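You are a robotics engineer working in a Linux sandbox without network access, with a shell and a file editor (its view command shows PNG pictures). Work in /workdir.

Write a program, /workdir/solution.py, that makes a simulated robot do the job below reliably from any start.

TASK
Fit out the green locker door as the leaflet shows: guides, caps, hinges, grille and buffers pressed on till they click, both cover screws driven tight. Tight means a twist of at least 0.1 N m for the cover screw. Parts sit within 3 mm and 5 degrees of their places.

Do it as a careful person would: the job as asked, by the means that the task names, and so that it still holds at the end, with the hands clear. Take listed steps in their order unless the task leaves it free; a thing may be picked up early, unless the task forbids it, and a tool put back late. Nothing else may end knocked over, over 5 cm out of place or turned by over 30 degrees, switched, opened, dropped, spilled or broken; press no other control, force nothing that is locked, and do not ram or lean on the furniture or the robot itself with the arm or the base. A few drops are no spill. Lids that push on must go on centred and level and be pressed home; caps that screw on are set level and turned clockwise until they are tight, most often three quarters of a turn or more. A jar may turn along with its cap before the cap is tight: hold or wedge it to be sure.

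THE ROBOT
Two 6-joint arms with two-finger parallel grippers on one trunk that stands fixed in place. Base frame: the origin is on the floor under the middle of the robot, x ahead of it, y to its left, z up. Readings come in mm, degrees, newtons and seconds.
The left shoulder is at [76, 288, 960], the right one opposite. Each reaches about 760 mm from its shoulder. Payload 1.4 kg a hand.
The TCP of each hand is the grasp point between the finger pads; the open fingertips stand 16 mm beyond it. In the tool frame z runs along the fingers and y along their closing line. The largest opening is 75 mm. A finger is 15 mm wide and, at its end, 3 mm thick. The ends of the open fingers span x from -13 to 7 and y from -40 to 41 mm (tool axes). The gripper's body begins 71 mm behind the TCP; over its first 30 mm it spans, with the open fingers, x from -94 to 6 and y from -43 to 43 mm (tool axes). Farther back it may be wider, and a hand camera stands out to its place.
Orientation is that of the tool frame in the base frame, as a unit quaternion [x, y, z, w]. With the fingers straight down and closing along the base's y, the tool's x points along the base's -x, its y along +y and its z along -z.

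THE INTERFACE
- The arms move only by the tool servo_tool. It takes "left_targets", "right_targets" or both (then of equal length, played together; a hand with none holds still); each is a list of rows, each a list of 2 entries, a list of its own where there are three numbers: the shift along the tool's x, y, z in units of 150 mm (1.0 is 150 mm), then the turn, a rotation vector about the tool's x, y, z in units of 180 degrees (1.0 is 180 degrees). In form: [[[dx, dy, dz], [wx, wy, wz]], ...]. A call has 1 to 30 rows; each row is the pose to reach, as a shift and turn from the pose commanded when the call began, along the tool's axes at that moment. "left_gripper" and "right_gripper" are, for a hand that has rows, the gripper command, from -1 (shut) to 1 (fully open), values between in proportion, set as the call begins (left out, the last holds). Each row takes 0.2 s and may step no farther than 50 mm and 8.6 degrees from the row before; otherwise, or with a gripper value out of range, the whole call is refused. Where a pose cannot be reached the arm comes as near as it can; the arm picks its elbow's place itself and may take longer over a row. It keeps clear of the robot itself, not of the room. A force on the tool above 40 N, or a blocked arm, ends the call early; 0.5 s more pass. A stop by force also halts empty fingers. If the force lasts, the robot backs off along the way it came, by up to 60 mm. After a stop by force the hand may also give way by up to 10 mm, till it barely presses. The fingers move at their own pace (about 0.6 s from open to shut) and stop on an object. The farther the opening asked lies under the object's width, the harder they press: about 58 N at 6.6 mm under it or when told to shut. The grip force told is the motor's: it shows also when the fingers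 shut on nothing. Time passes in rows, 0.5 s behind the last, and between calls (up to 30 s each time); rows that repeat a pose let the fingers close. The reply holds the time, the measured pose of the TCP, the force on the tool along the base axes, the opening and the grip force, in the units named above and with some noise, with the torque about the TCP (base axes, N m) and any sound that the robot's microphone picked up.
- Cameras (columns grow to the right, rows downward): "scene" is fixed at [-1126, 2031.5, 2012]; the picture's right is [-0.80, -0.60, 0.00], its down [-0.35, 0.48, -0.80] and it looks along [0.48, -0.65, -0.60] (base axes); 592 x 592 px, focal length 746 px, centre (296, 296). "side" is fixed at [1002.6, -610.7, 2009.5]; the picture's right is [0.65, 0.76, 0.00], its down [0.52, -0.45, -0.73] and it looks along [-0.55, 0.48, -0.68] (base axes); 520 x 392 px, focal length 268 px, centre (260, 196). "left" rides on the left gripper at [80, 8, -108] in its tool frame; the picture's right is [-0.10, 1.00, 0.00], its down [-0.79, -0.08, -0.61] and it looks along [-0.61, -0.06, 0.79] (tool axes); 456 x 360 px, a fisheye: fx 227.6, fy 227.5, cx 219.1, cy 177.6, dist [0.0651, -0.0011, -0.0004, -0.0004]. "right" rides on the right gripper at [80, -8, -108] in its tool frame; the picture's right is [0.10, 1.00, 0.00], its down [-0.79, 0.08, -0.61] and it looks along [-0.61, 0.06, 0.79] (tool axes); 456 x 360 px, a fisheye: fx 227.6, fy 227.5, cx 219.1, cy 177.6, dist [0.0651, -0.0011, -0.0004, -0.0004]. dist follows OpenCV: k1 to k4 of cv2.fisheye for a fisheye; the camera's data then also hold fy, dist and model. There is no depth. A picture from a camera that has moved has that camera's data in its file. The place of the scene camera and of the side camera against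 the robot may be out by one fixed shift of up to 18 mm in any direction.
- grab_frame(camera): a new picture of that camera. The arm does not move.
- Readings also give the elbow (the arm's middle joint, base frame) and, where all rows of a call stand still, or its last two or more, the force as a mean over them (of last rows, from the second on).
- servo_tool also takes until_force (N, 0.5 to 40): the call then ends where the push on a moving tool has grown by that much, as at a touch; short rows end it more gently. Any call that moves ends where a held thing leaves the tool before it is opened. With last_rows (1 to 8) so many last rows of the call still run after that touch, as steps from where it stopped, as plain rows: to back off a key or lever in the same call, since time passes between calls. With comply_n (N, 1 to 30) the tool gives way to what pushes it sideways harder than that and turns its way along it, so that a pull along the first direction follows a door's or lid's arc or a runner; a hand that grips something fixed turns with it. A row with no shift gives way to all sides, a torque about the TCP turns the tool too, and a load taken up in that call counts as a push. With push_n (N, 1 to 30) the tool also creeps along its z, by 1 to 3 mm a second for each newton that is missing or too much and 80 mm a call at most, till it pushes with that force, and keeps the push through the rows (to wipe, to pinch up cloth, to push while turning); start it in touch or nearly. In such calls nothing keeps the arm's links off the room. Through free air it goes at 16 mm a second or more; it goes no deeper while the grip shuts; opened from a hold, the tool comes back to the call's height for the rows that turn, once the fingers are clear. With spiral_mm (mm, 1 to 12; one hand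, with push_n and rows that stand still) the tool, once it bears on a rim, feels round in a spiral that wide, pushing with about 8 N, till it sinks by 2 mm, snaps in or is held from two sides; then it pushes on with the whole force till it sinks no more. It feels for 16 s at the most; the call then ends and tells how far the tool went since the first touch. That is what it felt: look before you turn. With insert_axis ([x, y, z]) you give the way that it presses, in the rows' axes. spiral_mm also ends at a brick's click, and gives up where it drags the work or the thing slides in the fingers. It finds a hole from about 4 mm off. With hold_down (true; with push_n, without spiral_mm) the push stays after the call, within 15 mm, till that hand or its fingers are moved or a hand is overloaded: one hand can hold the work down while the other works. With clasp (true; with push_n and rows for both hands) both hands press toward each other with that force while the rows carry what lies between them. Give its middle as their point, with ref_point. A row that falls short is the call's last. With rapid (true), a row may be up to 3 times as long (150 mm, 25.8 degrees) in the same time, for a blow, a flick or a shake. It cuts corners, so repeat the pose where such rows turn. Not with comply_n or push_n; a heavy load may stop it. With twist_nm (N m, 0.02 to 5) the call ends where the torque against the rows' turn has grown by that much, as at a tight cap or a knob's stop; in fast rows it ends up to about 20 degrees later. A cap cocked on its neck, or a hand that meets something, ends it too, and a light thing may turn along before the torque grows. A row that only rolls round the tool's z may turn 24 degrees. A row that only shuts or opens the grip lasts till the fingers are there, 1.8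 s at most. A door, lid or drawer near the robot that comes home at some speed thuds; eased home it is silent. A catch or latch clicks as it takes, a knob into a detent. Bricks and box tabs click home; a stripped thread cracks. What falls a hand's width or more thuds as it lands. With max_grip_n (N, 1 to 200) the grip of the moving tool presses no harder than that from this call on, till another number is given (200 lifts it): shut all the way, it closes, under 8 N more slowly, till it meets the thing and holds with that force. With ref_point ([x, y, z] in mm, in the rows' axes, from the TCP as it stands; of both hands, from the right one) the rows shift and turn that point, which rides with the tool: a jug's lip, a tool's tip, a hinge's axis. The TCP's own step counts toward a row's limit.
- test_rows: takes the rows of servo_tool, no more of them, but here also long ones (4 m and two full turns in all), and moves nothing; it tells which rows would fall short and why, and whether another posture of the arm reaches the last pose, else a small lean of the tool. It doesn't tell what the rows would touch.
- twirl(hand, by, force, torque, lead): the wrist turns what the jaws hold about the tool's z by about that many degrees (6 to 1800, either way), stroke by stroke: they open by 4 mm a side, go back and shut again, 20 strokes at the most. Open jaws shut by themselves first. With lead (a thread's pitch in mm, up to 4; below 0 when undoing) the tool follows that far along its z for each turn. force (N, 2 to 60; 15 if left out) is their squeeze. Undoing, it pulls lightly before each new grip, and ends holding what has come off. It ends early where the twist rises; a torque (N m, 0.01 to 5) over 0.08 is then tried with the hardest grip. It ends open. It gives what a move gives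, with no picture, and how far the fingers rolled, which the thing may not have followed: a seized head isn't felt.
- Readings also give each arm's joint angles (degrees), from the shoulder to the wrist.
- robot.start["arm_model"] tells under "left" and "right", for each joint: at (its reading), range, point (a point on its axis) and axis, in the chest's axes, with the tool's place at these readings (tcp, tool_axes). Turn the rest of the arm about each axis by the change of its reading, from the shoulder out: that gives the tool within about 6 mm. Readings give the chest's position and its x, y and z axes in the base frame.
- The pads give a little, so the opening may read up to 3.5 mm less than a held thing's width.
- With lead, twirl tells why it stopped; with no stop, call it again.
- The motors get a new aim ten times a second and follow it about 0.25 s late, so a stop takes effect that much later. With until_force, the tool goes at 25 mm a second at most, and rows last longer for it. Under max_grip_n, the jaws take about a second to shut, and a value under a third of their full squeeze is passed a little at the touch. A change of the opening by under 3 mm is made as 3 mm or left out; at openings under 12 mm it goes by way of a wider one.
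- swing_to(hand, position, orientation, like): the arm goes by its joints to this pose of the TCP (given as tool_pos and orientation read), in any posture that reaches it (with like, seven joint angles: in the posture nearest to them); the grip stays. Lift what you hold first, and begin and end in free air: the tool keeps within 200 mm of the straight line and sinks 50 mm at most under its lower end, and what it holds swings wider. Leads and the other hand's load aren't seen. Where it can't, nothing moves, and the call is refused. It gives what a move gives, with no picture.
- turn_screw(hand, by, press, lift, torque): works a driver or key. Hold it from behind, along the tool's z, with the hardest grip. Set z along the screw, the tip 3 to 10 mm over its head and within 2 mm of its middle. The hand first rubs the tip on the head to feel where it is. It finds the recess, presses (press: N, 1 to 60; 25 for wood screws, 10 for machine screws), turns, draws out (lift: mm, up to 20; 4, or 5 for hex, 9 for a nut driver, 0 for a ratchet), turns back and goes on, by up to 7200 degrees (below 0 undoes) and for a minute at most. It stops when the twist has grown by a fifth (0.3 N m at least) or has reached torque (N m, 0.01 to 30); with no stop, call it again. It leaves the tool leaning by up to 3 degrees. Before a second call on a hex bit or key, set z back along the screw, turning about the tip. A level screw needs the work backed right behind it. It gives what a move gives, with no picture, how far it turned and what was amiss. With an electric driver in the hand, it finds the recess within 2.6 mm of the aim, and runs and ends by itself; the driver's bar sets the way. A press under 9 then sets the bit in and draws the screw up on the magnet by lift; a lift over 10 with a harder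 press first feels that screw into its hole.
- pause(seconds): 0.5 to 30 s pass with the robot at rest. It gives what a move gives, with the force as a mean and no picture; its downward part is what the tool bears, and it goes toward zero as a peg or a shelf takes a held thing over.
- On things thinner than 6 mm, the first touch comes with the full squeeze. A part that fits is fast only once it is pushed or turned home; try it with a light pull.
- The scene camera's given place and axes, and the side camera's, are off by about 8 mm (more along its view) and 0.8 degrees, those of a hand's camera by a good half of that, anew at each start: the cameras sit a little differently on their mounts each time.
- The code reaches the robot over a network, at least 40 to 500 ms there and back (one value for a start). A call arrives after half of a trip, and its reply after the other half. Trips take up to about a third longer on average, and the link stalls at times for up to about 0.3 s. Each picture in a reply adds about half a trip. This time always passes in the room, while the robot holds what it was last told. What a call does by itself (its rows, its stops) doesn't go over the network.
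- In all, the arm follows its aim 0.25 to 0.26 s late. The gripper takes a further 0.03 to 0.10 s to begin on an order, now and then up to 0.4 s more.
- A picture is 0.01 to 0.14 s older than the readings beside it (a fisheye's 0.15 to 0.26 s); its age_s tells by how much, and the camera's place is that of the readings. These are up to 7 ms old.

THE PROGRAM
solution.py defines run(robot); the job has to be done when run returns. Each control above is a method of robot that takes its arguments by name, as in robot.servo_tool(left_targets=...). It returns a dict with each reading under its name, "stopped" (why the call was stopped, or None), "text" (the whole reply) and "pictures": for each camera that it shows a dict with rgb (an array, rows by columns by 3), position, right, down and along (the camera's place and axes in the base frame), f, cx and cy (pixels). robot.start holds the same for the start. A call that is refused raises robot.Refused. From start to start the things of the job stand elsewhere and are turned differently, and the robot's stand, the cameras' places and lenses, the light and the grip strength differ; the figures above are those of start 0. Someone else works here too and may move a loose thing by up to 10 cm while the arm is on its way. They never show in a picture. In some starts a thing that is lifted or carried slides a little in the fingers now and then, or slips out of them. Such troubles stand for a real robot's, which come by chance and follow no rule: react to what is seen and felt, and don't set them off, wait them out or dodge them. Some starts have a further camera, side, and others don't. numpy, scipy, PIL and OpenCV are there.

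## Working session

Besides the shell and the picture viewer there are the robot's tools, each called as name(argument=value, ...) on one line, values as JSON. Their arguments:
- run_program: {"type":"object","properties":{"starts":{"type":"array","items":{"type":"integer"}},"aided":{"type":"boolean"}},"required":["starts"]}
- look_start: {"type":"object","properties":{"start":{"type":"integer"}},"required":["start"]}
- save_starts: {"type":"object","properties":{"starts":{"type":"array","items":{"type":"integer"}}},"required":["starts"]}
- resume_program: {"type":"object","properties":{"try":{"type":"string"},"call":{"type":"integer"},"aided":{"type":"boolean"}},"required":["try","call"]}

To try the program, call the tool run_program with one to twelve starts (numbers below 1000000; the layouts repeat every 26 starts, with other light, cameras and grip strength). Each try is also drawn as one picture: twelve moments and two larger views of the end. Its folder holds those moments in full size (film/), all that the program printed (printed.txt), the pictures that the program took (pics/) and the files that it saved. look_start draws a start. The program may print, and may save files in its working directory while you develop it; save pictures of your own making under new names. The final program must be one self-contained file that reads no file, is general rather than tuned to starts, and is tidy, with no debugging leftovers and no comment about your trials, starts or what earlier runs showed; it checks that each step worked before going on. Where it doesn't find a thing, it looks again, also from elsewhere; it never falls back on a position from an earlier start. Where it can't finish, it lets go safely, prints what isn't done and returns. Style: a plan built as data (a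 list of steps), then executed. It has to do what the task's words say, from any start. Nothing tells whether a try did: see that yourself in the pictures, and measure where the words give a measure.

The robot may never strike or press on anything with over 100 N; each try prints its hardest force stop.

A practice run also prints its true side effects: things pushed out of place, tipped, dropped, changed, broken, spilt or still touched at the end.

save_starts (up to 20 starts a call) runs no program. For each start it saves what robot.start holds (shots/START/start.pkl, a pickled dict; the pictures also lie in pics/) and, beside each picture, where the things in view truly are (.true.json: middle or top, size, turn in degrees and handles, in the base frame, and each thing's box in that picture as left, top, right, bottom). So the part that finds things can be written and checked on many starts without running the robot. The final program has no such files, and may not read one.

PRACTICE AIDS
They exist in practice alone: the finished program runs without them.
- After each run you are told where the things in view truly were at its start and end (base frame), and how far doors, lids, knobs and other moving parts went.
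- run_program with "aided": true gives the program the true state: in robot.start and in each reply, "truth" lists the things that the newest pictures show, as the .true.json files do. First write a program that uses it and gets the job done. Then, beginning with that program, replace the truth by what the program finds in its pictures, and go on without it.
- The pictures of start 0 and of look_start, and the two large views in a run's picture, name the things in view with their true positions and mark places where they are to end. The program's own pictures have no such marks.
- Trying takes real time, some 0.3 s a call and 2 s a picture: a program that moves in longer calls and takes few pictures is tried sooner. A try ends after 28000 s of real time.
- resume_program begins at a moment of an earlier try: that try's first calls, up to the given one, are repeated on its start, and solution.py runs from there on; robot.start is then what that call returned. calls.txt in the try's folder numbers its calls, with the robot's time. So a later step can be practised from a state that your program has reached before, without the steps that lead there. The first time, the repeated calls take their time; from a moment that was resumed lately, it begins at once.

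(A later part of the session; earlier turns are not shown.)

```bash
cd /workdir; cat src/10_geometry.py src/20_models.py src/25_kinds.py
```

```text
import contextlib
import copy
import functools
import itertools
from dataclasses import dataclass
from typing import NamedTuple

import cv2
import numpy as np
from scipy.linalg import block_diag
from scipy.ndimage import map_coordinates
from scipy.sparse.csgraph import connected_components
from scipy.spatial import ConvexHull
from scipy.spatial.transform import Rotation

HANDS = ("left", "right")
SIDE = {"left": 1, "right": -1}
X, Y, Z = np.eye(3)


# ---------------------------------------------------------------- geometry

def first(items):
    return items[0]


def unit(v):
    v = np.asarray(v, float)
    return v / (np.linalg.norm(v, axis=-1, keepdims=True) + 1e-12)


def rot(vector):
    """Rotation matrix of a rotation vector in degrees."""
    return cv2.Rodrigues(np.radians(np.asarray(vector, float)))[0]


def rotvec(matrix):
    """Rotation vector in degrees of a rotation matrix or pose."""
    m = np.asarray(matrix)[:3, :3]
    skew = np.array([m[2, 1] - m[1, 2], m[0, 2] - m[2, 0], m[1, 0] - m[0, 1]]) / 2
    sine, cosine = np.linalg.norm(skew), (np.trace(m) - 1) / 2
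    if cosine > -0.99:
        return unit(skew) * np.degrees(np.arctan2(sine, cosine))
    axis = np.linalg.eigh(m + m.T)[1][:, 2]
    return axis * (1 if axis @ skew >= 0 else -1) * np.degrees(np.arctan2(sine, cosine))


def frame(place=(0, 0, 0), turn=(0, 0, 0)):
    """Pose from a position and a rotation (a vector in degrees, or a matrix)."""
    pose = np.eye(4)
    pose[:3, :3] = turn if np.ndim(turn) == 2 else rot(turn)
    pose[:3, 3] = place
    return pose


def squared(pose):
    """The nearest pose with exactly square axes."""
    left, _, right = np.linalg.svd(pose[:3, :3].astype(float))
    return frame(pose[:3, 3], left @ right)


def inverse(pose):
    return frame(-pose[:3, :3].T @ pose[:3, 3], pose[:3, :3].T)


def carry(pose, points):
    """The points moved by a pose, or by each of many."""
    if pose.ndim > 2:
        return points @ pose[..., :3, :3].swapaxes(-1, -2) + pose[..., None, :3, 3]
    return np.asarray(points, float) @ pose[:3, :3].T + pose[:3, 3]


def shifted(pose, shift):
    return frame(pose[:3, 3] + shift, pose[:3, :3])


def nudged(pose, step, about=None):
    """The pose shifted by step[:3] and turned by step[3:] about a point, in the outer axes."""
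    about = pose[:3, 3] if about is None else about
    turn = rot(step[3:6])
    return frame(turn @ (pose[:3, 3] - about) + about + step[:3], turn @ pose[:3, :3])


def offset(pose, origin):
    """The step that nudges origin into pose."""
    return np.r_[pose[:3, 3] - origin[:3, 3], rotvec(pose[:3, :3] @ origin[:3, :3].T)]


def blend(a, b, share):
    return nudged(a, offset(b, a) * share)


def lever(arm, axes=np.eye(3)):
    """How a step along and about these axes nudges a pose that lies at the end of this arm."""
    return np.block([[axes, np.radians(np.cross(axes.T, arm)).T], [np.zeros((3, 3)), axes]])


def angle_between(a, b):
    return np.degrees(np.arccos(np.clip(unit(a) @ unit(b), -1, 1)))


def turn_onto(a, b):
    """The smallest rotation that takes direction a to direction b."""
    axis = np.cross(a, b)
    if np.linalg.norm(axis) < 1e-9:
        axis = np.cross(a, X if abs(unit(a)[0]) < 0.9 else Y)
    return rot(unit(axis) * angle_between(a, b))


def least_squares(residuals, prior, start=None, knee=2.0, rounds=6):
    """Robust Gauss-Newton fit with a zero-mean prior (spreads or a covariance). Gives the solution and the data's information."""
    pull = np.linalg.inv(prior) if np.ndim(prior) == 2 else np.diag(np.asarray(prior, float) ** -2)
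    x = np.zeros(len(pull)) if start is None else np.array(start, float)
    for turn in range(rounds):
        r = residuals(x)
        if turn % 3 == 0:
            slopes = np.stack([(residuals(x + step) - r) / 0.02 for step in np.eye(len(x)) * 0.02], 1)
        weight = 1 / (1 + (r / (knee * max(1, 3 - turn))) ** 2)
        information = slopes.T @ (slopes * weight[:, None])
        x -= np.linalg.solve(information + pull, slopes.T @ (weight * r) + pull @ x)
    return x, information


# ---------------------------------------------------------------- solid models

class Solid:
    """A convex solid of one paint, less some convex holes."""

    def __init__(self, points, paint=None, holes=()):
        points = np.asarray(points, float)
        hull = ConvexHull(points)
        self.corners = points[hull.vertices]
        _, first, face = np.unique(np.round(hull.equations, 3) + 0.0, axis=0, return_index=True, return_inverse=True)
        self.normals, self.reach = hull.equations[first, :3], -hull.equations[first, 3]
        self.paint, self.holes = paint, list(holes)
        face = face.ravel()
        self.edges = np.array([points[np.delete(hull.simplices[i], k)]
                               for i, beside in enumerate(hull.neighbors) for k, j in enumerate(beside)
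                               if i < j and face[i] != face[j]])

    def edge_points(self, spacing):
        points = [self.corners]
        for a, b in self.edges:
            count = int(np.linalg.norm(b - a) // spacing)
            points.append(np.linspace(a, b, count + 2)[1:-1])
        return np.concatenate(points)

    def distance(self, points):
        """Signed distance of the points from the solid; an underestimate off its edges."""
        return (points @ self.normals.T - self.reach).max(-1)


def box(xs, ys, zs, paint=None, holes=(), bevel=0.0):
    """A box between these bounds; its upright edges may be rounded."""
    xs, ys = sorted(xs), sorted(ys)
    plan = [(xs[i] + (1 - 2 * i) * bevel * a, ys[j] + (1 - 2 * j) * bevel * b)
            for i in (0, 1) for j in (0, 1) for a, b in ((0, 1), (0.134, 0.5), (0.5, 0.134), (1, 0))]
    return Solid([(x, y, z) for x, y in set(plan) for z in zs], paint, holes)


def peg(centre, profile, paint=None, holes=(), axis=2, sides=16):
    """A turned solid through the (radius, height) pairs of its profile."""
    angles = (np.arange(sides) + 0.5) * 2 * np.pi / sides
    grow = 2 / (1 + np.cos(np.pi / sides))
    points = np.array([(centre[0] + grow * r * np.cos(a), centre[1] + grow * r * np.sin(a), h)
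                       for r, h in profile for a in angles])
    return Solid(np.roll(points, axis + 1, 1), paint, holes)


def rod(centre, radius, heights, paint=None, holes=(), axis=2, sides=16):
    return peg(centre, [(radius, h) for h in heights], paint, holes, axis, sides)


def span(half):
    return -half, half


class Model:
    """A rigid body of solids, with numbered faces for drawing."""

    def __init__(self, *solids):
        self.solids = solids
        faces, self.paints, self.groups, self.normals, self.labels = {}, [], [], [], {}
        for solid in solids:
            for piece in [solid] + solid.holes:
                sign, paint = 1 if piece is solid else -1, piece.paint or solid.paint
                smooth = connected_components(piece.normals @ piece.normals.T > np.cos(np.radians(33)))[1]
                base, labels = len(self.paints), []
                for normal, reach, patch in zip(sign * piece.normals, sign * piece.reach, smooth):
                    key = (paint, *np.round(normal, 2) + 0.0, round(reach, 1))
                    if key not in faces:
                        faces[key] = len(self.paints)
                        self.paints.append(paint)
                        self.groups.append((base, patch))
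                        self.normals.append(normal)
                    labels.append(faces[key])
                self.labels[id(solid), id(piece)] = np.array(labels)
        self.groups = np.unique(self.groups, axis=0, return_inverse=True)[1].ravel()
        self.normals = np.array(self.normals)
        outlines = [solid.edge_points(30) for solid in solids]
        self.outline = np.concatenate(outlines)
        self.starts = np.cumsum([0] + [len(points) for points in outlines[:-1]])
        self.corners = np.concatenate([solid.corners for solid in solids])
        self.low, self.high = self.corners.min(0), self.corners.max(0)
        self.middle, self.radius = (self.low + self.high) / 2, np.linalg.norm(self.high - self.low) / 2

    def distance(self, points):
        return np.min([solid.distance(points) for solid in self.solids], 0)

    def filling(self, spacing):
        """Points that fill the body, at most this far apart."""
        filled = []
        for solid in self.solids:
            axes = [np.linspace(a + 0.2, b - 0.2, int((b - a) / spacing) + 2)
                    for a, b in zip(solid.corners.min(0), solid.corners.max(0))]
            points = np.stack(np.meshgrid(*axes), -1).reshape(-1, 3)
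            filled.append(points[np.all([solid.distance(points) < 0] + [hole.distance(points) > 0 for hole in solid.holes], 0)])
        return np.concatenate(filled)


class Relief:
    """The heights of some bodies, seen from above, over a level ground."""

    def __init__(self, bodies, low, high, ground, cell=1.0):
        self.low, self.cell = np.array(low, float), cell
        self.heights = np.full(np.ceil((high - self.low) / cell).astype(int) + 1, ground, np.float32)
        for body in bodies:
            self.add(*body)

    def add(self, model, pose):
        for solid in model.solids:
            self.add_solid(solid, pose)

    def add_solid(self, solid, pose):
        spots = (carry(pose, solid.corners)[:, :2] - self.low) / self.cell
        (i0, j0), (i1, j1) = np.clip([spots.min(0), spots.max(0) + 2], 0, self.heights.shape).astype(int)
        xs, ys = self.low[0] + np.arange(i0, i1)[:, None] * self.cell, self.low[1] + np.arange(j0, j1) * self.cell
        top, bottom = np.full((2, i1 - i0, j1 - j0), [[[np.inf]], [[-np.inf]]])
        for normal, reach in zip(solid.normals @ pose[:3, :3].T, solid.reach):
            level = (reach + normal @ pose[:3, 3] - normal[0] * xs - normal[1] * ys) / (normal[2] or 1e-9)
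            top, bottom = (np.minimum(top, level), bottom) if normal[2] >= 0 else (top, np.maximum(bottom, level))
        area = self.heights[i0:i1, j0:j1]
        np.maximum(area, np.where(top > bottom, top, -np.inf), out=area)

    def grown(self, margin):
        """The same with everything wider by a margin."""
        other, size = copy.copy(self), 2 * round(margin / self.cell) + 1
        other.heights = cv2.dilate(self.heights, cv2.getStructuringElement(cv2.MORPH_ELLIPSE, (size, size)))
        return other

    def at(self, points):
        spots = [np.clip((points[..., k] - self.low[k]) / self.cell + 0.5, 0, self.heights.shape[k] - 1).astype(np.int32) for k in (0, 1)]
        return self.heights[spots[0], spots[1]]

    def clearance(self, points):
        """How far each set of points could sink."""
        return (points[..., 2] - self.at(points)).min(-1)


# ---------------------------------------------------------------- the kit and the hand
# All measures are in mm. The kit's frame lies on the board under the middle of the door, with x toward
# the hinges and z up. A part's frame lies at its foot and is parallel to the kit's when it is fitted.

BOTH = (1, -1)
TABLE = -12.0
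FLOOR = 2.8
LOCK = -55.0


def dot(centre, radius, height):
    return rod(centre, radius, (height - 0.3, height + 1), "black", sides=12)


def stud(centre, radius, height, paint="pin", foot=1.0):
    return peg(centre, [(radius, foot), (radius, height - 1.6), (radius - 1, height)], paint, sides=12)


def collar(x, y, length, width):
    inside = box((x - length + 1.9, x + length - 1.9), (y - width + 1.9, y + width - 1.9), (FLOOR, 12))
    return box((x - length, x + length), (y - width, y + width), (1, 7.6), "green", [inside])


def door_side(s):
    notch = box((LOCK - 15 * s - 7, LOCK - 15 * s + 7), (160 * s, 180 * s), (14, 30))
    return [box((109.8 * s, 108.3 * s), span(169.6), (0, 19.5), "green"),
            box(span(109.8), (169.6 * s, 168.1 * s), (0, 19.5), "green", [notch]),
            rod((LOCK, 68 * s), 6, (1, 31.6), "pin"),
            peg((LOCK, 68 * s), [(6, 31.6), (4.8, 34)], "steel", [dot((LOCK, 68 * s), 3, 34)]),
            collar(LOCK - 15 * s, 135 * s, 15.4, 10.4),
            stud((LOCK + 15 * s, 40 * s), 2.5, 15), stud((-92, 103 * s), 3, 13), stud((22, 141.8 * s), 3.1, 17.4),
            stud((75.7, 92 * s), 2.8, 11.4), stud((75.7, 124 * s), 2.8, 11.4)]


def board_side(s):
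    return [box((-120, -111), (146 * s, 171 * s), (0, 7.5), "brown"),
            box((-120, -87), (171 * s, 180 * s), (0, 7.5), "brown"),
            box((86, 114), (171 * s, 180 * s), (0, 7.5), "brown"),
            box((5 + 55 * s - 4.3, 5 + 55 * s + 4.3), (334, 406), (0, 12), "brown"),
            rod((-148.3, -246.5 + 25 * s), 7.7, (0, 11), "brown", [rod((-148.3, -246.5 + 25 * s), 3.2, (1, 30), sides=12)])]


DOOR = Model(box(span(109.8), span(169.6), (0, FLOOR), "green"), collar(76, 0, 20.4, 42.4),
             box((63.6, 88.4), span(33.8), (1, FLOOR + 0.3), "black"), *door_side(1), *door_side(-1))
BOARD = Model(box((-199.7, 140), span(428.5), (TABLE, 0), "wood"), *board_side(1), *board_side(-1),
              box((-82, -48), (208, 242), (0, 6.5), "brown", [rod((-65, 225), 8.5, (0.2, 30))]),
              box((-196, -182), (326, 422), (0, 0.3), "paper"))
TABLE_TOP = Model(box((-235, 330), span(640), (TABLE - 30, TABLE), "table"))

SHAPES = {
    "lock case": Model(box(span(25), span(50), (0, 10), "steel", bevel=3.5, holes=[
        dot((15, 40), 3, 10), dot((-15, -40), 3, 10), rod((0, 0), 8, (-1, 11), "shade"),
        rod((0, 22), 8.2, (-1, 11), "shade"), box(span(4.6), (22, 40.8), (-1, 11), "shade"),
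        box(span(20), (-34, -18), (1.2, 11))])),
    "barrel": Model(rod((0, 0), 7.6, (0, 25.4), "brass"), box(span(4), (0, 18.5), (0, 25.4), "brass"),
                    rod((0, 0), 5.5, (20, 25.7), "steel"), box(span(0.5), span(4), (20, 25.9), "black")),
    "follower": Model(rod((0, 0), 7.5, (0, 10.5), "brass"), box(span(21), span(7), (10.5, 13.5), "brass", bevel=5),
                      box(span(4), span(4), (13.5, 27.5), "slate"),
                      *[stud((15 * s, 0), 2.5, 24.5, "brass", 13.5) for s in BOTH]),
    "dead bolt": Model(box(span(19), span(7), (0, 8.8), "slate"), box((-14.7, -1.4), span(5.8), (8.8, 23.5), "slate")),
    "rod guide": Model(Solid([(a * (13 - c), b * (7.8 - c), z) for a in BOTH for b in BOTH
                              for c, z in ((1.2, 0), (0, 1.2), (0, 25.6))],
                             "white", [box(span(5.6), span(20), (14.6, 40))])),
    "latch rod": Model(rod((0, 0), 7.2, (0, 4), "steel", [rod((0, 0), 2.9, (-1, 6), "shade", sides=12)]),
                       Solid([(s * x, y, z) for s in BOTH for x, y in ((5, 4), (5, 171), (2, 177.6)) for z in (0, 4)],
                             "steel")),
    "lock cover": Model(box(span(28), span(76.5), (0, 33), "green", [
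        box(span(26), span(90), (-1, 27)), *[rod((0, 68 * s), 3.7, (20, 40), "shade", sides=12) for s in BOTH]])),
    "cover screw": Model(peg((0, 0), [(2, 0), (3, 1), (3, 14)], "steel", sides=12),
                         peg((0, 0), [(5.5, 14), (5.5, 17), (4.5, 18)], "steel")),
    "grille": Model(box(span(17.8), span(39.8), (0, 16.2), "cream", bevel=1.5, holes=[
        box((x - 1.35, x + 1.35), span(33.3), (1, 30), "black") for x in (-10.2, -3.4, 3.4, 10.2)])),
    "hinge": Model(box((-10.5, 16), span(26), (0, 2.5), "steel", [dot((0, 16 * s), 3, 2.5) for s in BOTH], bevel=2),
                   box((13.3, 16), span(26), (0, 19.5), "steel"), rod((19.5, 14.5), 6.3, span(26), "steel", axis=1),
                   rod((19.5, 14.5), 3, span(29), "slate", axis=1, sides=12)),
    "stiffener": Model(box(span(20), span(154), (0, 1.8), "steel",
                           [rod((0, 142 * s), 3.5, (-1, 5), "shade", sides=12) for s in BOTH]),
                       box(span(12.8), span(126.5), (1.8, 15.7), "steel",
                           [box(span(11.4), span(200), (2.1, 14.3), "shade")])),
    "push cap": Model(peg((0, 0), [(7.9, 0), (7.9, 15), (5, 18), (1.5, 19.3)], "rubber", [rod((0, 0), 3.4, (-1, 12), "black", sides=12)])),
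    "buffer": Model(peg((0, 0), [(6.3, 0), (7, 0.8), (7, 19.2), (4.7, 22)], "red", [rod((0, 0), 3.4, (-1, 12), "black", sides=12)])),
    "screwdriver": Model(peg((0, 0), [(10, -83), (13.5, -78), (13.5, -14), (9, -8)], "amber", axis=0),
                         peg((0, 0), [(9, -8), (12.5, 0), (12.5, 11), (8, 16)], "amber", axis=0),
                         rod((0, 0), 3, (16, 84), "steel", axis=0, sides=12)),
    "leaflet": Model(Solid([(x, 210 * s, z) for s in BOTH for x, z in ((0, 4), (145, 265), (148, 264), (3, 4))], "print"),
                     box((0, 193), span(210), (0, 4), "print")),
}

TIP = 14.7
FINGER_SECTIONS = [(TIP, -5.5, 0.0, 2.4, 2.4), (-11.2, -29.3, 0.6, 6.9, 4.0), (-29.5, -46.5, 1.8, 14.3, 6.0),
                   (-52.5, -60.0, 3.2, 23.6, 20.0), (-61.8, -60.0, 3.2, 23.6, 23.6)]


def finger(s, rack):
    """A finger at no opening, from its sections (z, back, inside, outside at the front and at the back)."""
    cuts = [[(x, s * y, z) for x, y in ((6.3, inner), (6.3, outer), (back, inner), (back, rear))]
            for z, back, inner, outer, rear in FINGER_SECTIONS]
    solids = [Solid(a + b, "hand") for a, b in itertools.pairwise(cuts)]
    if rack:
        solids += [box((-60, 6.3), (3.2 * s, 23.5 * s), (-67.9, -61.8), "hand"),
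                   box((-14, 6.3), (-34.9 * s, 5 * s), (-67.9, -63.2), "hand")]
    return Model(*solids)


def palm(s):
    return Model(box((-88, -4), (-38 * s, 45 * s), (-80, -68.5), "hand"), box((-80, 5), span(25), (-80, -77), "hand"),
                 rod((-44, 0), 27, (-150, -80), "hand"))


GRIPPERS = {hand: (palm(side), finger(1, side == 1), finger(-1, side == -1)) for hand, side in SIDE.items()}


def gripper_bodies(hand, pose, gap):
    return [(model, pose @ frame((0, s * gap / 2, 0))) for model, s in zip(GRIPPERS[hand], (0, 1, -1))]


# ---------------------------------------------------------------- kinds of parts

ROUND = [frame(turn=Z * angle) for angle in range(0, 360, 15)]
HALF_TURN = ROUND[::12]


class Pinch(NamedTuple):
    """A point between the pads, their closing line, the width there, a cost, and where on the pads (x, z, cost) it may lie."""
    centre: tuple
    axis: np.ndarray
    width: float
    cost: float
    pads: tuple = ((0, 2, 0), (0, 7, 0.05), (0, 10.5, 0.15), (0, 13, 0.35), (3.5, 13, 0.55), (-3, 13, 0.55))


class Kind:
    """A kind of part: its shape, its main paint, the turns that leave it as it was, where it can be pinched and how far it gives there."""

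    def __init__(self, name, paint, symmetry=ROUND[:1], pinches=(), give=0.8):
        self.name, self.model, self.paint, self.symmetry, self.give = name, SHAPES[name], paint, symmetry, give
        self.pinches = [Pinch(*pinch) for pinch in pinches]
        self.cell = float(np.clip(self.model.radius / 20, 1.5, 4))
        self.filling = self.model.filling(0.7 * self.cell)
        self.centre, self.bulk, self.tumbles = self.filling.mean(0), ConvexHull(self.model.corners).area, bool(pinches)
        self.skin = np.concatenate([solid.edge_points(8) for solid in self.model.solids])

    def apart(self, a, b):
        """The least step between two poses of such a part, about its centre."""
        steps = [offset(a @ turn @ frame(self.centre), b @ frame(self.centre)) for turn in self.symmetry]
        step = min(steps, key=lambda step: np.linalg.norm(step[3:]))
        if self.symmetry is ROUND:
            step[3:] = rotvec(turn_onto(b[:3, 2], a[:3, 2]))
        return step

    def rests(self):
        """The poses in which it lies still with its centre over the origin, each with the tilt that would tip it."""
        if not self.tumbles:
            return [(frame(-self.centre * (1, 1, 0) - self.model.low[2] * Z), 90)]
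        found, corners = [], self.model.corners - self.centre
        for *down, height in np.unique(np.round(ConvexHull(corners).equations, 4), axis=0) * (1, 1, 1, -1):
            pose = frame(height * Z, turn_onto(down, -Z))
            points = carry(pose, corners)
            inset = cv2.pointPolygonTest(cv2.convexHull(points[points[:, 2] < 0.1, :2].astype(np.float32)), (0, 0), True)
            found.append((pose @ frame(-self.centre), np.degrees(np.arctan2(inset, height))))
        rests = []
        for pose, steadiness in sorted(found, key=lambda rest: -rest[1]):
            if steadiness > -4 and all(angle_between(pose[2, :3], (other @ turn)[2, :3]) > 30
                                      for other, _ in rests for turn in self.symmetry):
                rests.append((pose, steadiness))
        return rests

    def twins(self, pose):
        """The poses in which it would look much the same."""
        poses = [pose]
        for axis in (Z, X, Y):
            other = pose @ nudged(np.eye(4), np.r_[0, 0, 0, 180 * axis], self.model.middle)
            if self.tumbles and all(np.linalg.norm(self.apart(other, each)[3:]) > 10 for each in poses):
                poses.append(other)
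        return poses[1:]

    def headings(self, rest, step):
        """The rest turned about the upright in steps of about so many degrees, but for turns that change nothing."""
        same = sum(angle_between(rest[2, :3], (rest @ turn)[2, :3]) < 1 for turn in self.symmetry)
        return [frame(turn=Z * angle) @ rest for angle in np.linspace(0, 360 / same, max(1, round(360 / same / step)), False)]


KINDS = {kind.name: kind for kind in (
    Kind("lock case", "steel", pinches=[((0, y, 8), X, 50, abs(y) / 60) for y in (0, 18, -18)]),
    Kind("barrel", "brass", pinches=[((0, 0, 19), X, 15.2, 0), ((0, 0, 12), X, 15.2, 0), ((0, 5.4, 19), Y, 26.1, 0.15),
                                     ((0, 0, 12.7), Z, 25.7, 0.2)]),
    Kind("follower", "brass", HALF_TURN, [((0, 0, 23), Y, 8, 0), ((0, 0, 9), Y, 15, 0.1), ((0, 0, 20.5), X, 35, 0.4)]),
    Kind("dead bolt", "slate", pinches=[((-8, 0, 18), Y, 11.6, 0), ((-8, 0, 18), X, 13.3, 0.05), ((0, 0, 6.5), Y, 14, 0.1),
                                        ((0, 0, 5.5), X, 38, 0.2), ((-8, 0, 11.7), Z, 23.5, 0.2)]),
    Kind("rod guide", "white", HALF_TURN, [((0, 0, 13), X, 26, 0), ((0, 0, 19), X, 26, 0), ((0, 0, 11), Y, 15.6, 0.1)]),
    Kind("latch rod", "steel", [np.eye(4), frame(4 * Z, 180 * Y)],
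         [((0, y, 4.3), X, 10, abs(y - 75) / 150) for y in (35, 50, 85, 100)]),
    Kind("lock cover", "green", HALF_TURN, [((0, y, 25), X, 56, abs(y) / 80) for y in (0, 22, -22)]),
    Kind("cover screw", "steel", ROUND, [((0, 0, 15.7), X, 10.5, 0), ((0, 0, 7), X, 6, 0.3)]),
    Kind("grille", "cream", HALF_TURN, [((0, y, 13.5), X, 35.6, abs(y) / 60) for y in (0, 18, -18)]),
    Kind("hinge", "steel", pinches=[((14.5, 0, 19.5), Y, 58, 0), ((14.5, 0, 19.5), X, 12.6, 0.3),
                                    ((-2, 0, 1.7), Y, 52, 1.0, [(5.2, 15.2, 0)])]),
    Kind("stiffener", "steel", HALF_TURN, [((0, y, 13), X, 25.6, abs(y) / 80) for y in (0, 25, -25)]),
    Kind("push cap", "rubber", ROUND, [((0, 0, 10.5), X, 15.8, 0), ((0, 0, 9.6), Z, 19.3, 0.3)]),
    Kind("buffer", "red", ROUND, [((0, 0, 11), X, 14, 0), ((0, 0, 15), X, 14, 0.05), ((0, 0, 11), Z, 22, 0.1)], 3.5),
    Kind("screwdriver", "amber"),
    Kind("leaflet", "print"),
)}
```

```bash
cd /workdir; cat src/30_vision.py src/40_kinematics.py
```

```text
# ---------------------------------------------------------------- pictures

TILE, RIM, SLOTS = 8, 2, 12


class Lens:
    """A fisheye lens, with tables of its rays."""

    def __init__(self, picture):
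        self.focal = np.array([picture["f"], picture["fy"]])
        self.centre = np.array([picture["cx"], picture["cy"]])
        self.bend = np.array(picture["dist"])
        self.size = np.array(picture["rgb"].shape[1::-1])
        self.tables = {}

    def stretch(self, angle):
        square = angle * angle
        return 1 + square * (self.bend[0] + square * (self.bend[1] + square * (self.bend[2] + square * self.bend[3])))

    def project(self, points):
        side = np.hypot(points[..., 0], points[..., 1]) + 1e-9
        angle = np.minimum(np.arctan2(side, points[..., 2]), 1.75)
        return self.centre + self.focal * points[..., :2] * (angle * self.stretch(angle) / side)[..., None]

    def rays(self, pixels):
        plane = (pixels - self.centre) / self.focal
        radius = angle = np.hypot(plane[..., 0], plane[..., 1]) + 1e-9
        for _ in range(8):
            angle = radius / self.stretch(angle)
        return np.concatenate([plane * (np.sin(angle) / radius)[..., None], np.cos(angle)[..., None]], -1)

    def table(self, scale, fine):
        """Rays of fine x fine samples in each pixel of the picture shrunk by scale, with a rim around it."""
        if (scale, fine) not in self.tables:
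            cols, rows = np.meshgrid(*[np.arange((n // scale + 2 * RIM) * fine) for n in self.size])
            stagger = (np.stack([rows % 2, 1 - cols % 2], -1) - 0.5) * 0.5 * (fine > 1)
            pixels = ((np.stack([cols, rows], -1) + 0.5 + stagger) / fine - RIM) * scale - 0.5
            self.tables[scale, fine] = np.moveaxis(self.rays(pixels), -1, 0).astype(np.float32).copy()
        return self.tables[scale, fine]


@functools.lru_cache
def blur_matrices(fine, blur):
    """Weights that take a tile's samples, and the borders between them, to its pixels."""
    places = (np.arange((TILE + 2 * RIM) * fine) + 0.5) / fine - RIM - 0.5
    weights = [np.exp(-0.5 * ((np.arange(TILE)[:, None] - at) / blur) ** 2) for at in (places, places[:-1] + 0.5 / fine)]
    return [(w / w.sum(1, keepdims=True)).astype(np.float32) for w in weights]


@dataclass
class Marks:
    """Edges of a body found in a picture: each point shows at this distance along its direction."""
    points: np.ndarray
    directions: np.ndarray
    distances: np.ndarray
    spreads: np.ndarray

    def errors(self, lens, body_in_camera):
        pixels = lens.project(carry(body_in_camera, self.points))
        return ((pixels * self.directions).sum(1) - self.distances) / self.spreads


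NO_MARKS = Marks(np.zeros((0, 3)), np.zeros((0, 2)), np.zeros(0), np.zeros(0))


class Drawing:
    """Bodies, as (model, pose in the camera's frame), ray-cast into a window of a picture."""

    def __init__(self, lens, bodies, window=None, scale=1, fine=1):
        self.lens, self.bodies, self.scale, self.fine = lens, bodies, scale, fine
        size = lens.size // scale
        low, high = (np.zeros(2), size) if window is None else np.asarray(window) / scale
        corner = np.clip(low // TILE, 0, size // TILE - 1).astype(int)
        self.low, self.tiles = corner * TILE, np.clip(np.ceil(high / TILE) - corner, 1, size // TILE - corner).astype(int)
        (u0, v0), (u1, v1) = self.low * fine, (self.low + self.tiles * TILE + 2 * RIM) * fine
        self.rays = lens.table(scale, fine)[:, v0:v1, u0:u1]
        self.nearness = np.full(self.rays.shape[1:], 1e-5, np.float32)
        self.label = np.zeros(self.rays.shape[1:], np.int32)
        owners, groups, self.paints = [[-1]], [[0]], ["void"]
        for index, (model, pose) in enumerate(bodies):
            first = len(self.paints)
            if self.cast(model, pose, first):
                owners.append(np.full(len(model.paints), index))
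                groups.append(model.groups + first)
                self.paints += model.paints
        self.owner, self.group = np.concatenate(owners), np.concatenate(groups)

    def cast(self, model, pose, first):
        pixels = self.lens.project(carry(pose, model.outline))
        samples = ((pixels + 0.5) / self.scale + RIM - self.low) * self.fine
        limit = self.label.shape[::-1]
        lows = np.clip(np.minimum.reduceat(samples, model.starts) - 2 * self.fine, 0, limit).astype(int)
        highs = np.clip(np.maximum.reduceat(samples, model.starts) + 2 * self.fine + 1, 0, limit).astype(int)
        shown = np.flatnonzero((highs > lows).all(1))
        eye = -pose[:3, :3].T @ pose[:3, 3]

        def crossing(piece, rays):
            """Inverse distances at which the rays enter and leave the piece's planes."""
            gaps = piece.reach - piece.normals @ eye
            slopes = (piece.normals @ pose[:3, :3].T / np.where(gaps == 0, 1e-6, gaps)[:, None]).astype(np.float32)
            return slopes[gaps < 0] @ rays, slopes[gaps >= 0] @ rays, gaps < 0

        for index in shown:
            solid = model.solids[index]
            area = np.s_[lows[index, 1]:highs[index, 1], lows[index, 0]:highs[index, 0]]
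            rays = self.rays[(slice(None), *area)].reshape(3, -1)
            enter, leave, front = crossing(solid, rays)
            if not front.any():
                continue
            near, far = enter.min(0), np.maximum(leave.max(0), self.nearness[area].ravel())
            hit = np.flatnonzero(near > far)
            near, far = near[hit], far[hit]
            label = model.labels[id(solid), id(solid)][front][enter[:, hit].argmin(0)]
            bores = [(hole, *crossing(hole, rays[:, hit])) for hole in solid.holes]
            for hole, enter, leave, front in bores + bores[-2::-1]:
                out = leave.max(0)
                inside = np.flatnonzero((near > out) & (near < enter.min(0, initial=np.inf)))
                near[inside] = out[inside]
                label[inside] = model.labels[id(solid), id(hole)][~front][leave[:, inside].argmax(0)]
            keep = near > far
            where = np.divmod(hit[keep], highs[index, 0] - lows[index, 0])
            self.nearness[area][where], self.label[area][where] = near[keep], label[keep] + first
        return len(shown) > 0

    @property
    def area(self):
        """The pixels of the picture that are drawn."""
        return np.s_[self.low[1]:self.low[1] + self.tiles[1] * TILE, self.low[0]:self.low[0] + self.tiles[0] * TILE]

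    def inner(self, samples):
        """An array of samples without its rim."""
        rim = RIM * self.fine
        return samples[rim:rim + self.tiles[1] * TILE * self.fine, rim:rim + self.tiles[0] * TILE * self.fine]

    def by_tile(self, values):
        return values.reshape(self.tiles[1], -1, self.tiles[0], len(values) // self.tiles[1]).mean((1, 3))

    def cut(self, array, chosen, shrink=(0, 0)):
        """The chosen tiles of an array of samples, with their rims."""
        side, step = (TILE + 2 * RIM) * self.fine, TILE * self.fine
        windows = np.lib.stride_tricks.sliding_window_view(array, (side - shrink[0], side - shrink[1]), (0, 1))
        return windows[chosen[0] * step, chosen[1] * step]

    def borders(self, members):
        """Where edges of these bodies run between neighbouring samples, across and down, and how near they are."""
        owner, group = self.owner[self.label], self.group[self.label]
        wanted = np.zeros(len(self.bodies) + 1, bool)
        wanted[list(members)] = True
        slack = 1 + 4 * self.scale / self.fine / self.lens.focal[0]
        found = []
        for a, b in ((np.s_[:, :-1], np.s_[:, 1:]), (np.s_[:-1], np.s_[1:])):
            first, second = self.nearness[a], self.nearness[b]
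            on_top = np.where(owner[a] > owner[b], first * slack > second, first > second * slack)
            mine = (group[a] != group[b]) & wanted[np.where(on_top, owner[a], owner[b])]
            found.append(mine * np.maximum(first, second))
        return found

    def paint(self, image, chosen, blur, loose=0.7):
        """Fit a colour to each face in each chosen tile. Gives what the edge finder and the scores need."""
        labels = self.cut(self.label, chosen)
        count = len(labels)
        present = np.flatnonzero(np.bincount(labels.ravel()))
        rank = np.zeros(present[-1] + 1, int)
        rank[present] = np.arange(len(present))
        keys = rank[labels] + len(present) * np.arange(count)[:, None, None]
        shares = np.bincount(keys.ravel(), minlength=count * len(present)).reshape(count, -1)
        slots = min(SLOTS, (shares > 0).sum(1).max())
        order = np.argsort(-shares, 1)
        slot = np.minimum(np.argsort(order, 1), slots - 1).ravel()[keys]
        faces = order[:, :slots]
        soften = blur_matrices(self.fine, blur)[0]
        masks = (slot[:, None] == np.arange(slots)[:, None, None]).astype(np.float32)
        cover = (soften @ masks @ soften.T).reshape(count, slots, -1)
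        windows = np.lib.stride_tricks.sliding_window_view(image, (TILE, TILE), (0, 1))
        seen = windows[self.low[1] + chosen[0] * TILE, self.low[0] + chosen[1] * TILE].reshape(count, 3, -1).swapaxes(1, 2)
        gram, sums = cover @ cover.swapaxes(1, 2), cover @ seen
        total = np.bincount((faces[:, :, None] * len(present) + faces[:, None]).ravel(), gram.ravel(), len(present) ** 2)
        total = total.reshape(len(present), -1) + 1e-3 * np.eye(len(present))
        for family, pull in ((self.group[present], 0.8), (np.array(self.paints)[present], 0.3)):
            same = family[:, None] == family
            total += pull * (np.eye(len(present)) - same / same.sum(1))
        pooled = np.zeros((len(present), 3))
        np.add.at(pooled, faces, sums)
        typical = np.linalg.solve(total, pooled)
        solver = np.linalg.inv(gram + loose * np.eye(slots)).astype(np.float32)
        colours = solver @ (sums + loose * typical[faces]).astype(np.float32)
        return slot, present[faces], cover, solver, colours, seen - cover.swapaxes(1, 2) @ colours

    def misfit(self, image, chosen):
        """For each chosen tile, the log of what is left unexplained when every face takes its own colour."""
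        return np.log((self.paint(image, chosen, 0.8)[-1] ** 2).mean((1, 2)) + 4)

    def marks(self, image, members, blur=0.75, most=400):
        """Where the edges of these bodies really lie, as points in the frame of the first of them."""
        across, down = self.borders(members)
        rim, step = RIM * self.fine, TILE * self.fine
        near = np.maximum(self.inner(across), self.inner(down))
        rows, cols = np.nonzero(near)
        tile = rows // step * self.tiles[0] + cols // step
        counts = np.bincount(tile, minlength=self.tiles.prod())
        picked = np.flatnonzero(counts >= 3 * self.fine)
        if not len(picked):
            return NO_MARKS
        picked = picked[np.argsort(-counts[picked] * (1 + picked * 0.618 % 1), kind="stable")[:most]]
        chosen = np.divmod(picked, self.tiles[0])
        spots = self.rays[:, rows + rim, cols + rim] / near[rows, cols]
        spots = np.stack([np.bincount(tile, axis, len(counts))[picked] for axis in spots], 1) / counts[picked, None]

        slot, _, cover, solver, colours, error = self.paint(image, chosen, blur)
        drawn = np.moveaxis(colours[np.arange(len(picked))[:, None, None], slot], -1, 1)
        soften, between = blur_matrices(self.fine, blur)
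        slopes = np.stack([soften @ (np.diff(drawn, axis=3) * (self.cut(across, chosen, (0, 1)) > 0)[:, None]) @ between.T,
                           between @ (np.diff(drawn, axis=2) * (self.cut(down, chosen, (1, 0)) > 0)[:, None]) @ soften.T], 1)
        slopes = -self.fine * slopes.reshape(len(picked), 6, -1)
        free = slopes - (slopes @ cover.swapaxes(1, 2)) @ solver @ cover
        slopes, free = slopes.reshape(len(picked), 2, -1), free.reshape(len(picked), 2, -1)
        error = error.swapaxes(1, 2).reshape(len(picked), -1)
        strength, directions = np.linalg.eigh((slopes @ free.swapaxes(1, 2)).astype(float))
        strength = np.maximum(strength, 1e-3)
        directions = directions.swapaxes(1, 2)
        shifts = (directions @ (slopes @ error[..., None]))[..., 0] / strength
        noise = np.maximum((error ** 2).sum(1) - (strength * shifts ** 2).sum(1), 0) / error.shape[1] + 3
        spreads = np.sqrt(8 * noise[:, None] / np.maximum(strength - 0.08 * strength[:, 1:], 1e-3) + 0.15 ** 2)
        tiles, ways = np.nonzero(spreads < 1.0)
        directions, spots = directions[tiles, ways], spots[tiles]
        distances = (self.lens.project(spots) * directions).sum(1) + self.scale * np.clip(1.2 * shifts[tiles, ways], -2.5, 2.5)
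        return Marks(carry(inverse(self.bodies[members[0]][1]), spots), directions, distances, self.scale * spreads[tiles, ways])


# ---------------------------------------------------------------- arm kinematics

JOINT_POINTS = np.array([[60, 0, 0], [80, 0, 0], [80, 0, 264], [325, 0, 324], [325, 0, 250], [325, 0, 250.0]])
JOINT_AXES = np.array([Z, Y, Y, Y, X, Z])
JOINT_LOW = np.array([-148, -88, -88, -178, -88, -118.0])
JOINT_HIGH = np.array([148, 118, 85, -2, 88, 118.0])
UPPER_ARM, FOREARM, WRIST = 264.0, np.hypot(245, 60), 74.0
DOWN = np.diag([-1.0, 1, -1])


def shoulder(hand):
    return np.array([0, 300.0 * SIDE[hand], 960])


def joint_angles(hand, reading):
    """The six joint angles of the model, from the seven that are read."""
    q, s = reading[f"{hand}_joint angles"], SIDE[hand]
    return np.array([-s * q[0], q[1], q[3] - 90, q[4] - 90, s * (q[5] - 90), s * q[6]])


def forward(hand, joints):
    """The tool's pose in the base frame, with a point on each joint's axis and its direction."""
    pose, points, axes = frame(shoulder(hand)), [], []
    for point, axis, angle in zip(JOINT_POINTS, JOINT_AXES, joints):
        points.append(carry(pose, point))
        axes.append(pose[:3, :3] @ axis)
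        turn = rot(axis * angle)
        pose = pose @ frame(point - turn @ point, turn)
    return pose @ frame((281, 0, 83.7), DOWN), np.array(points), np.array(axes)


def solve(hand, poses, zero=0.0):
    """Joint angles for one or many tool poses, and how far inside the arm's range they lie (below 0: outside)."""
    turn = poses[..., :3, :3] @ DOWN
    wrist = poses[..., :3, 3] + poses[..., :3, :3] @ [-44, 0, -166.3] - shoulder(hand) - 60 * X
    heading = np.arctan2(wrist[..., 1], wrist[..., 0])
    c, s = np.cos(heading)[..., None], np.sin(heading)[..., None]
    ahead, aside = c * turn[..., 0, :] + s * turn[..., 1, :], c * turn[..., 1, :] - s * turn[..., 0, :]
    pitch = np.arctan2(ahead[..., 2], turn[..., 2, 2])
    out = np.hypot(wrist[..., 0], wrist[..., 1]) - 20 + WRIST * np.sin(pitch)
    up = wrist[..., 2] + WRIST * np.cos(pitch)
    cosine = (out ** 2 + up ** 2 - UPPER_ARM ** 2 - FOREARM ** 2) / (2 * UPPER_ARM * FOREARM)
    bend = np.arccos(np.clip(cosine, -1, 1))
    lift = np.arctan2(out, up) - np.arctan2(FOREARM * np.sin(bend), UPPER_ARM + FOREARM * np.cos(bend))
    elbow = bend - np.arctan2(245, 60)
    joints = np.degrees(np.stack([heading, lift, elbow, pitch - lift - elbow, np.arcsin(np.clip(-aside[..., 2], -1, 1)),
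                                  np.arctan2(aside[..., 0], aside[..., 1])], -1)) - zero
    stretch = (UPPER_ARM + FOREARM - np.hypot(out, up)) / 2
    return joints, np.minimum(np.minimum(joints - JOINT_LOW, JOINT_HIGH - joints).min(-1), stretch)


def jacobian(tool, points, axes):
    return np.r_[np.radians(np.cross(axes, tool[:3, 3] - points)).T, axes.T]


def gravity_torques(tool, points, axes):
    """Rough torques (N m) of the arm's own weight at its joints."""
    masses = ((points[2], 1.2, 1), ((points[2] + points[3]) / 2, 1.0, 2), (points[3], 0.5, 2), (points[4], 0.5, 3),
              (carry(tool, (-44, 0, -110)), 1.0, 5))
    return sum(9.81e-3 * mass * (np.cross(place - points, -Z) * axes).sum(1) * (np.arange(6) <= link)
               for place, mass, link in masses)


def leaning(yaw, pitch):
    """The tool's orientation when it points down but for a lean by pitch toward the heading yaw."""
    return rot(yaw * Z) @ rot(-pitch * Y) @ DOWN
```

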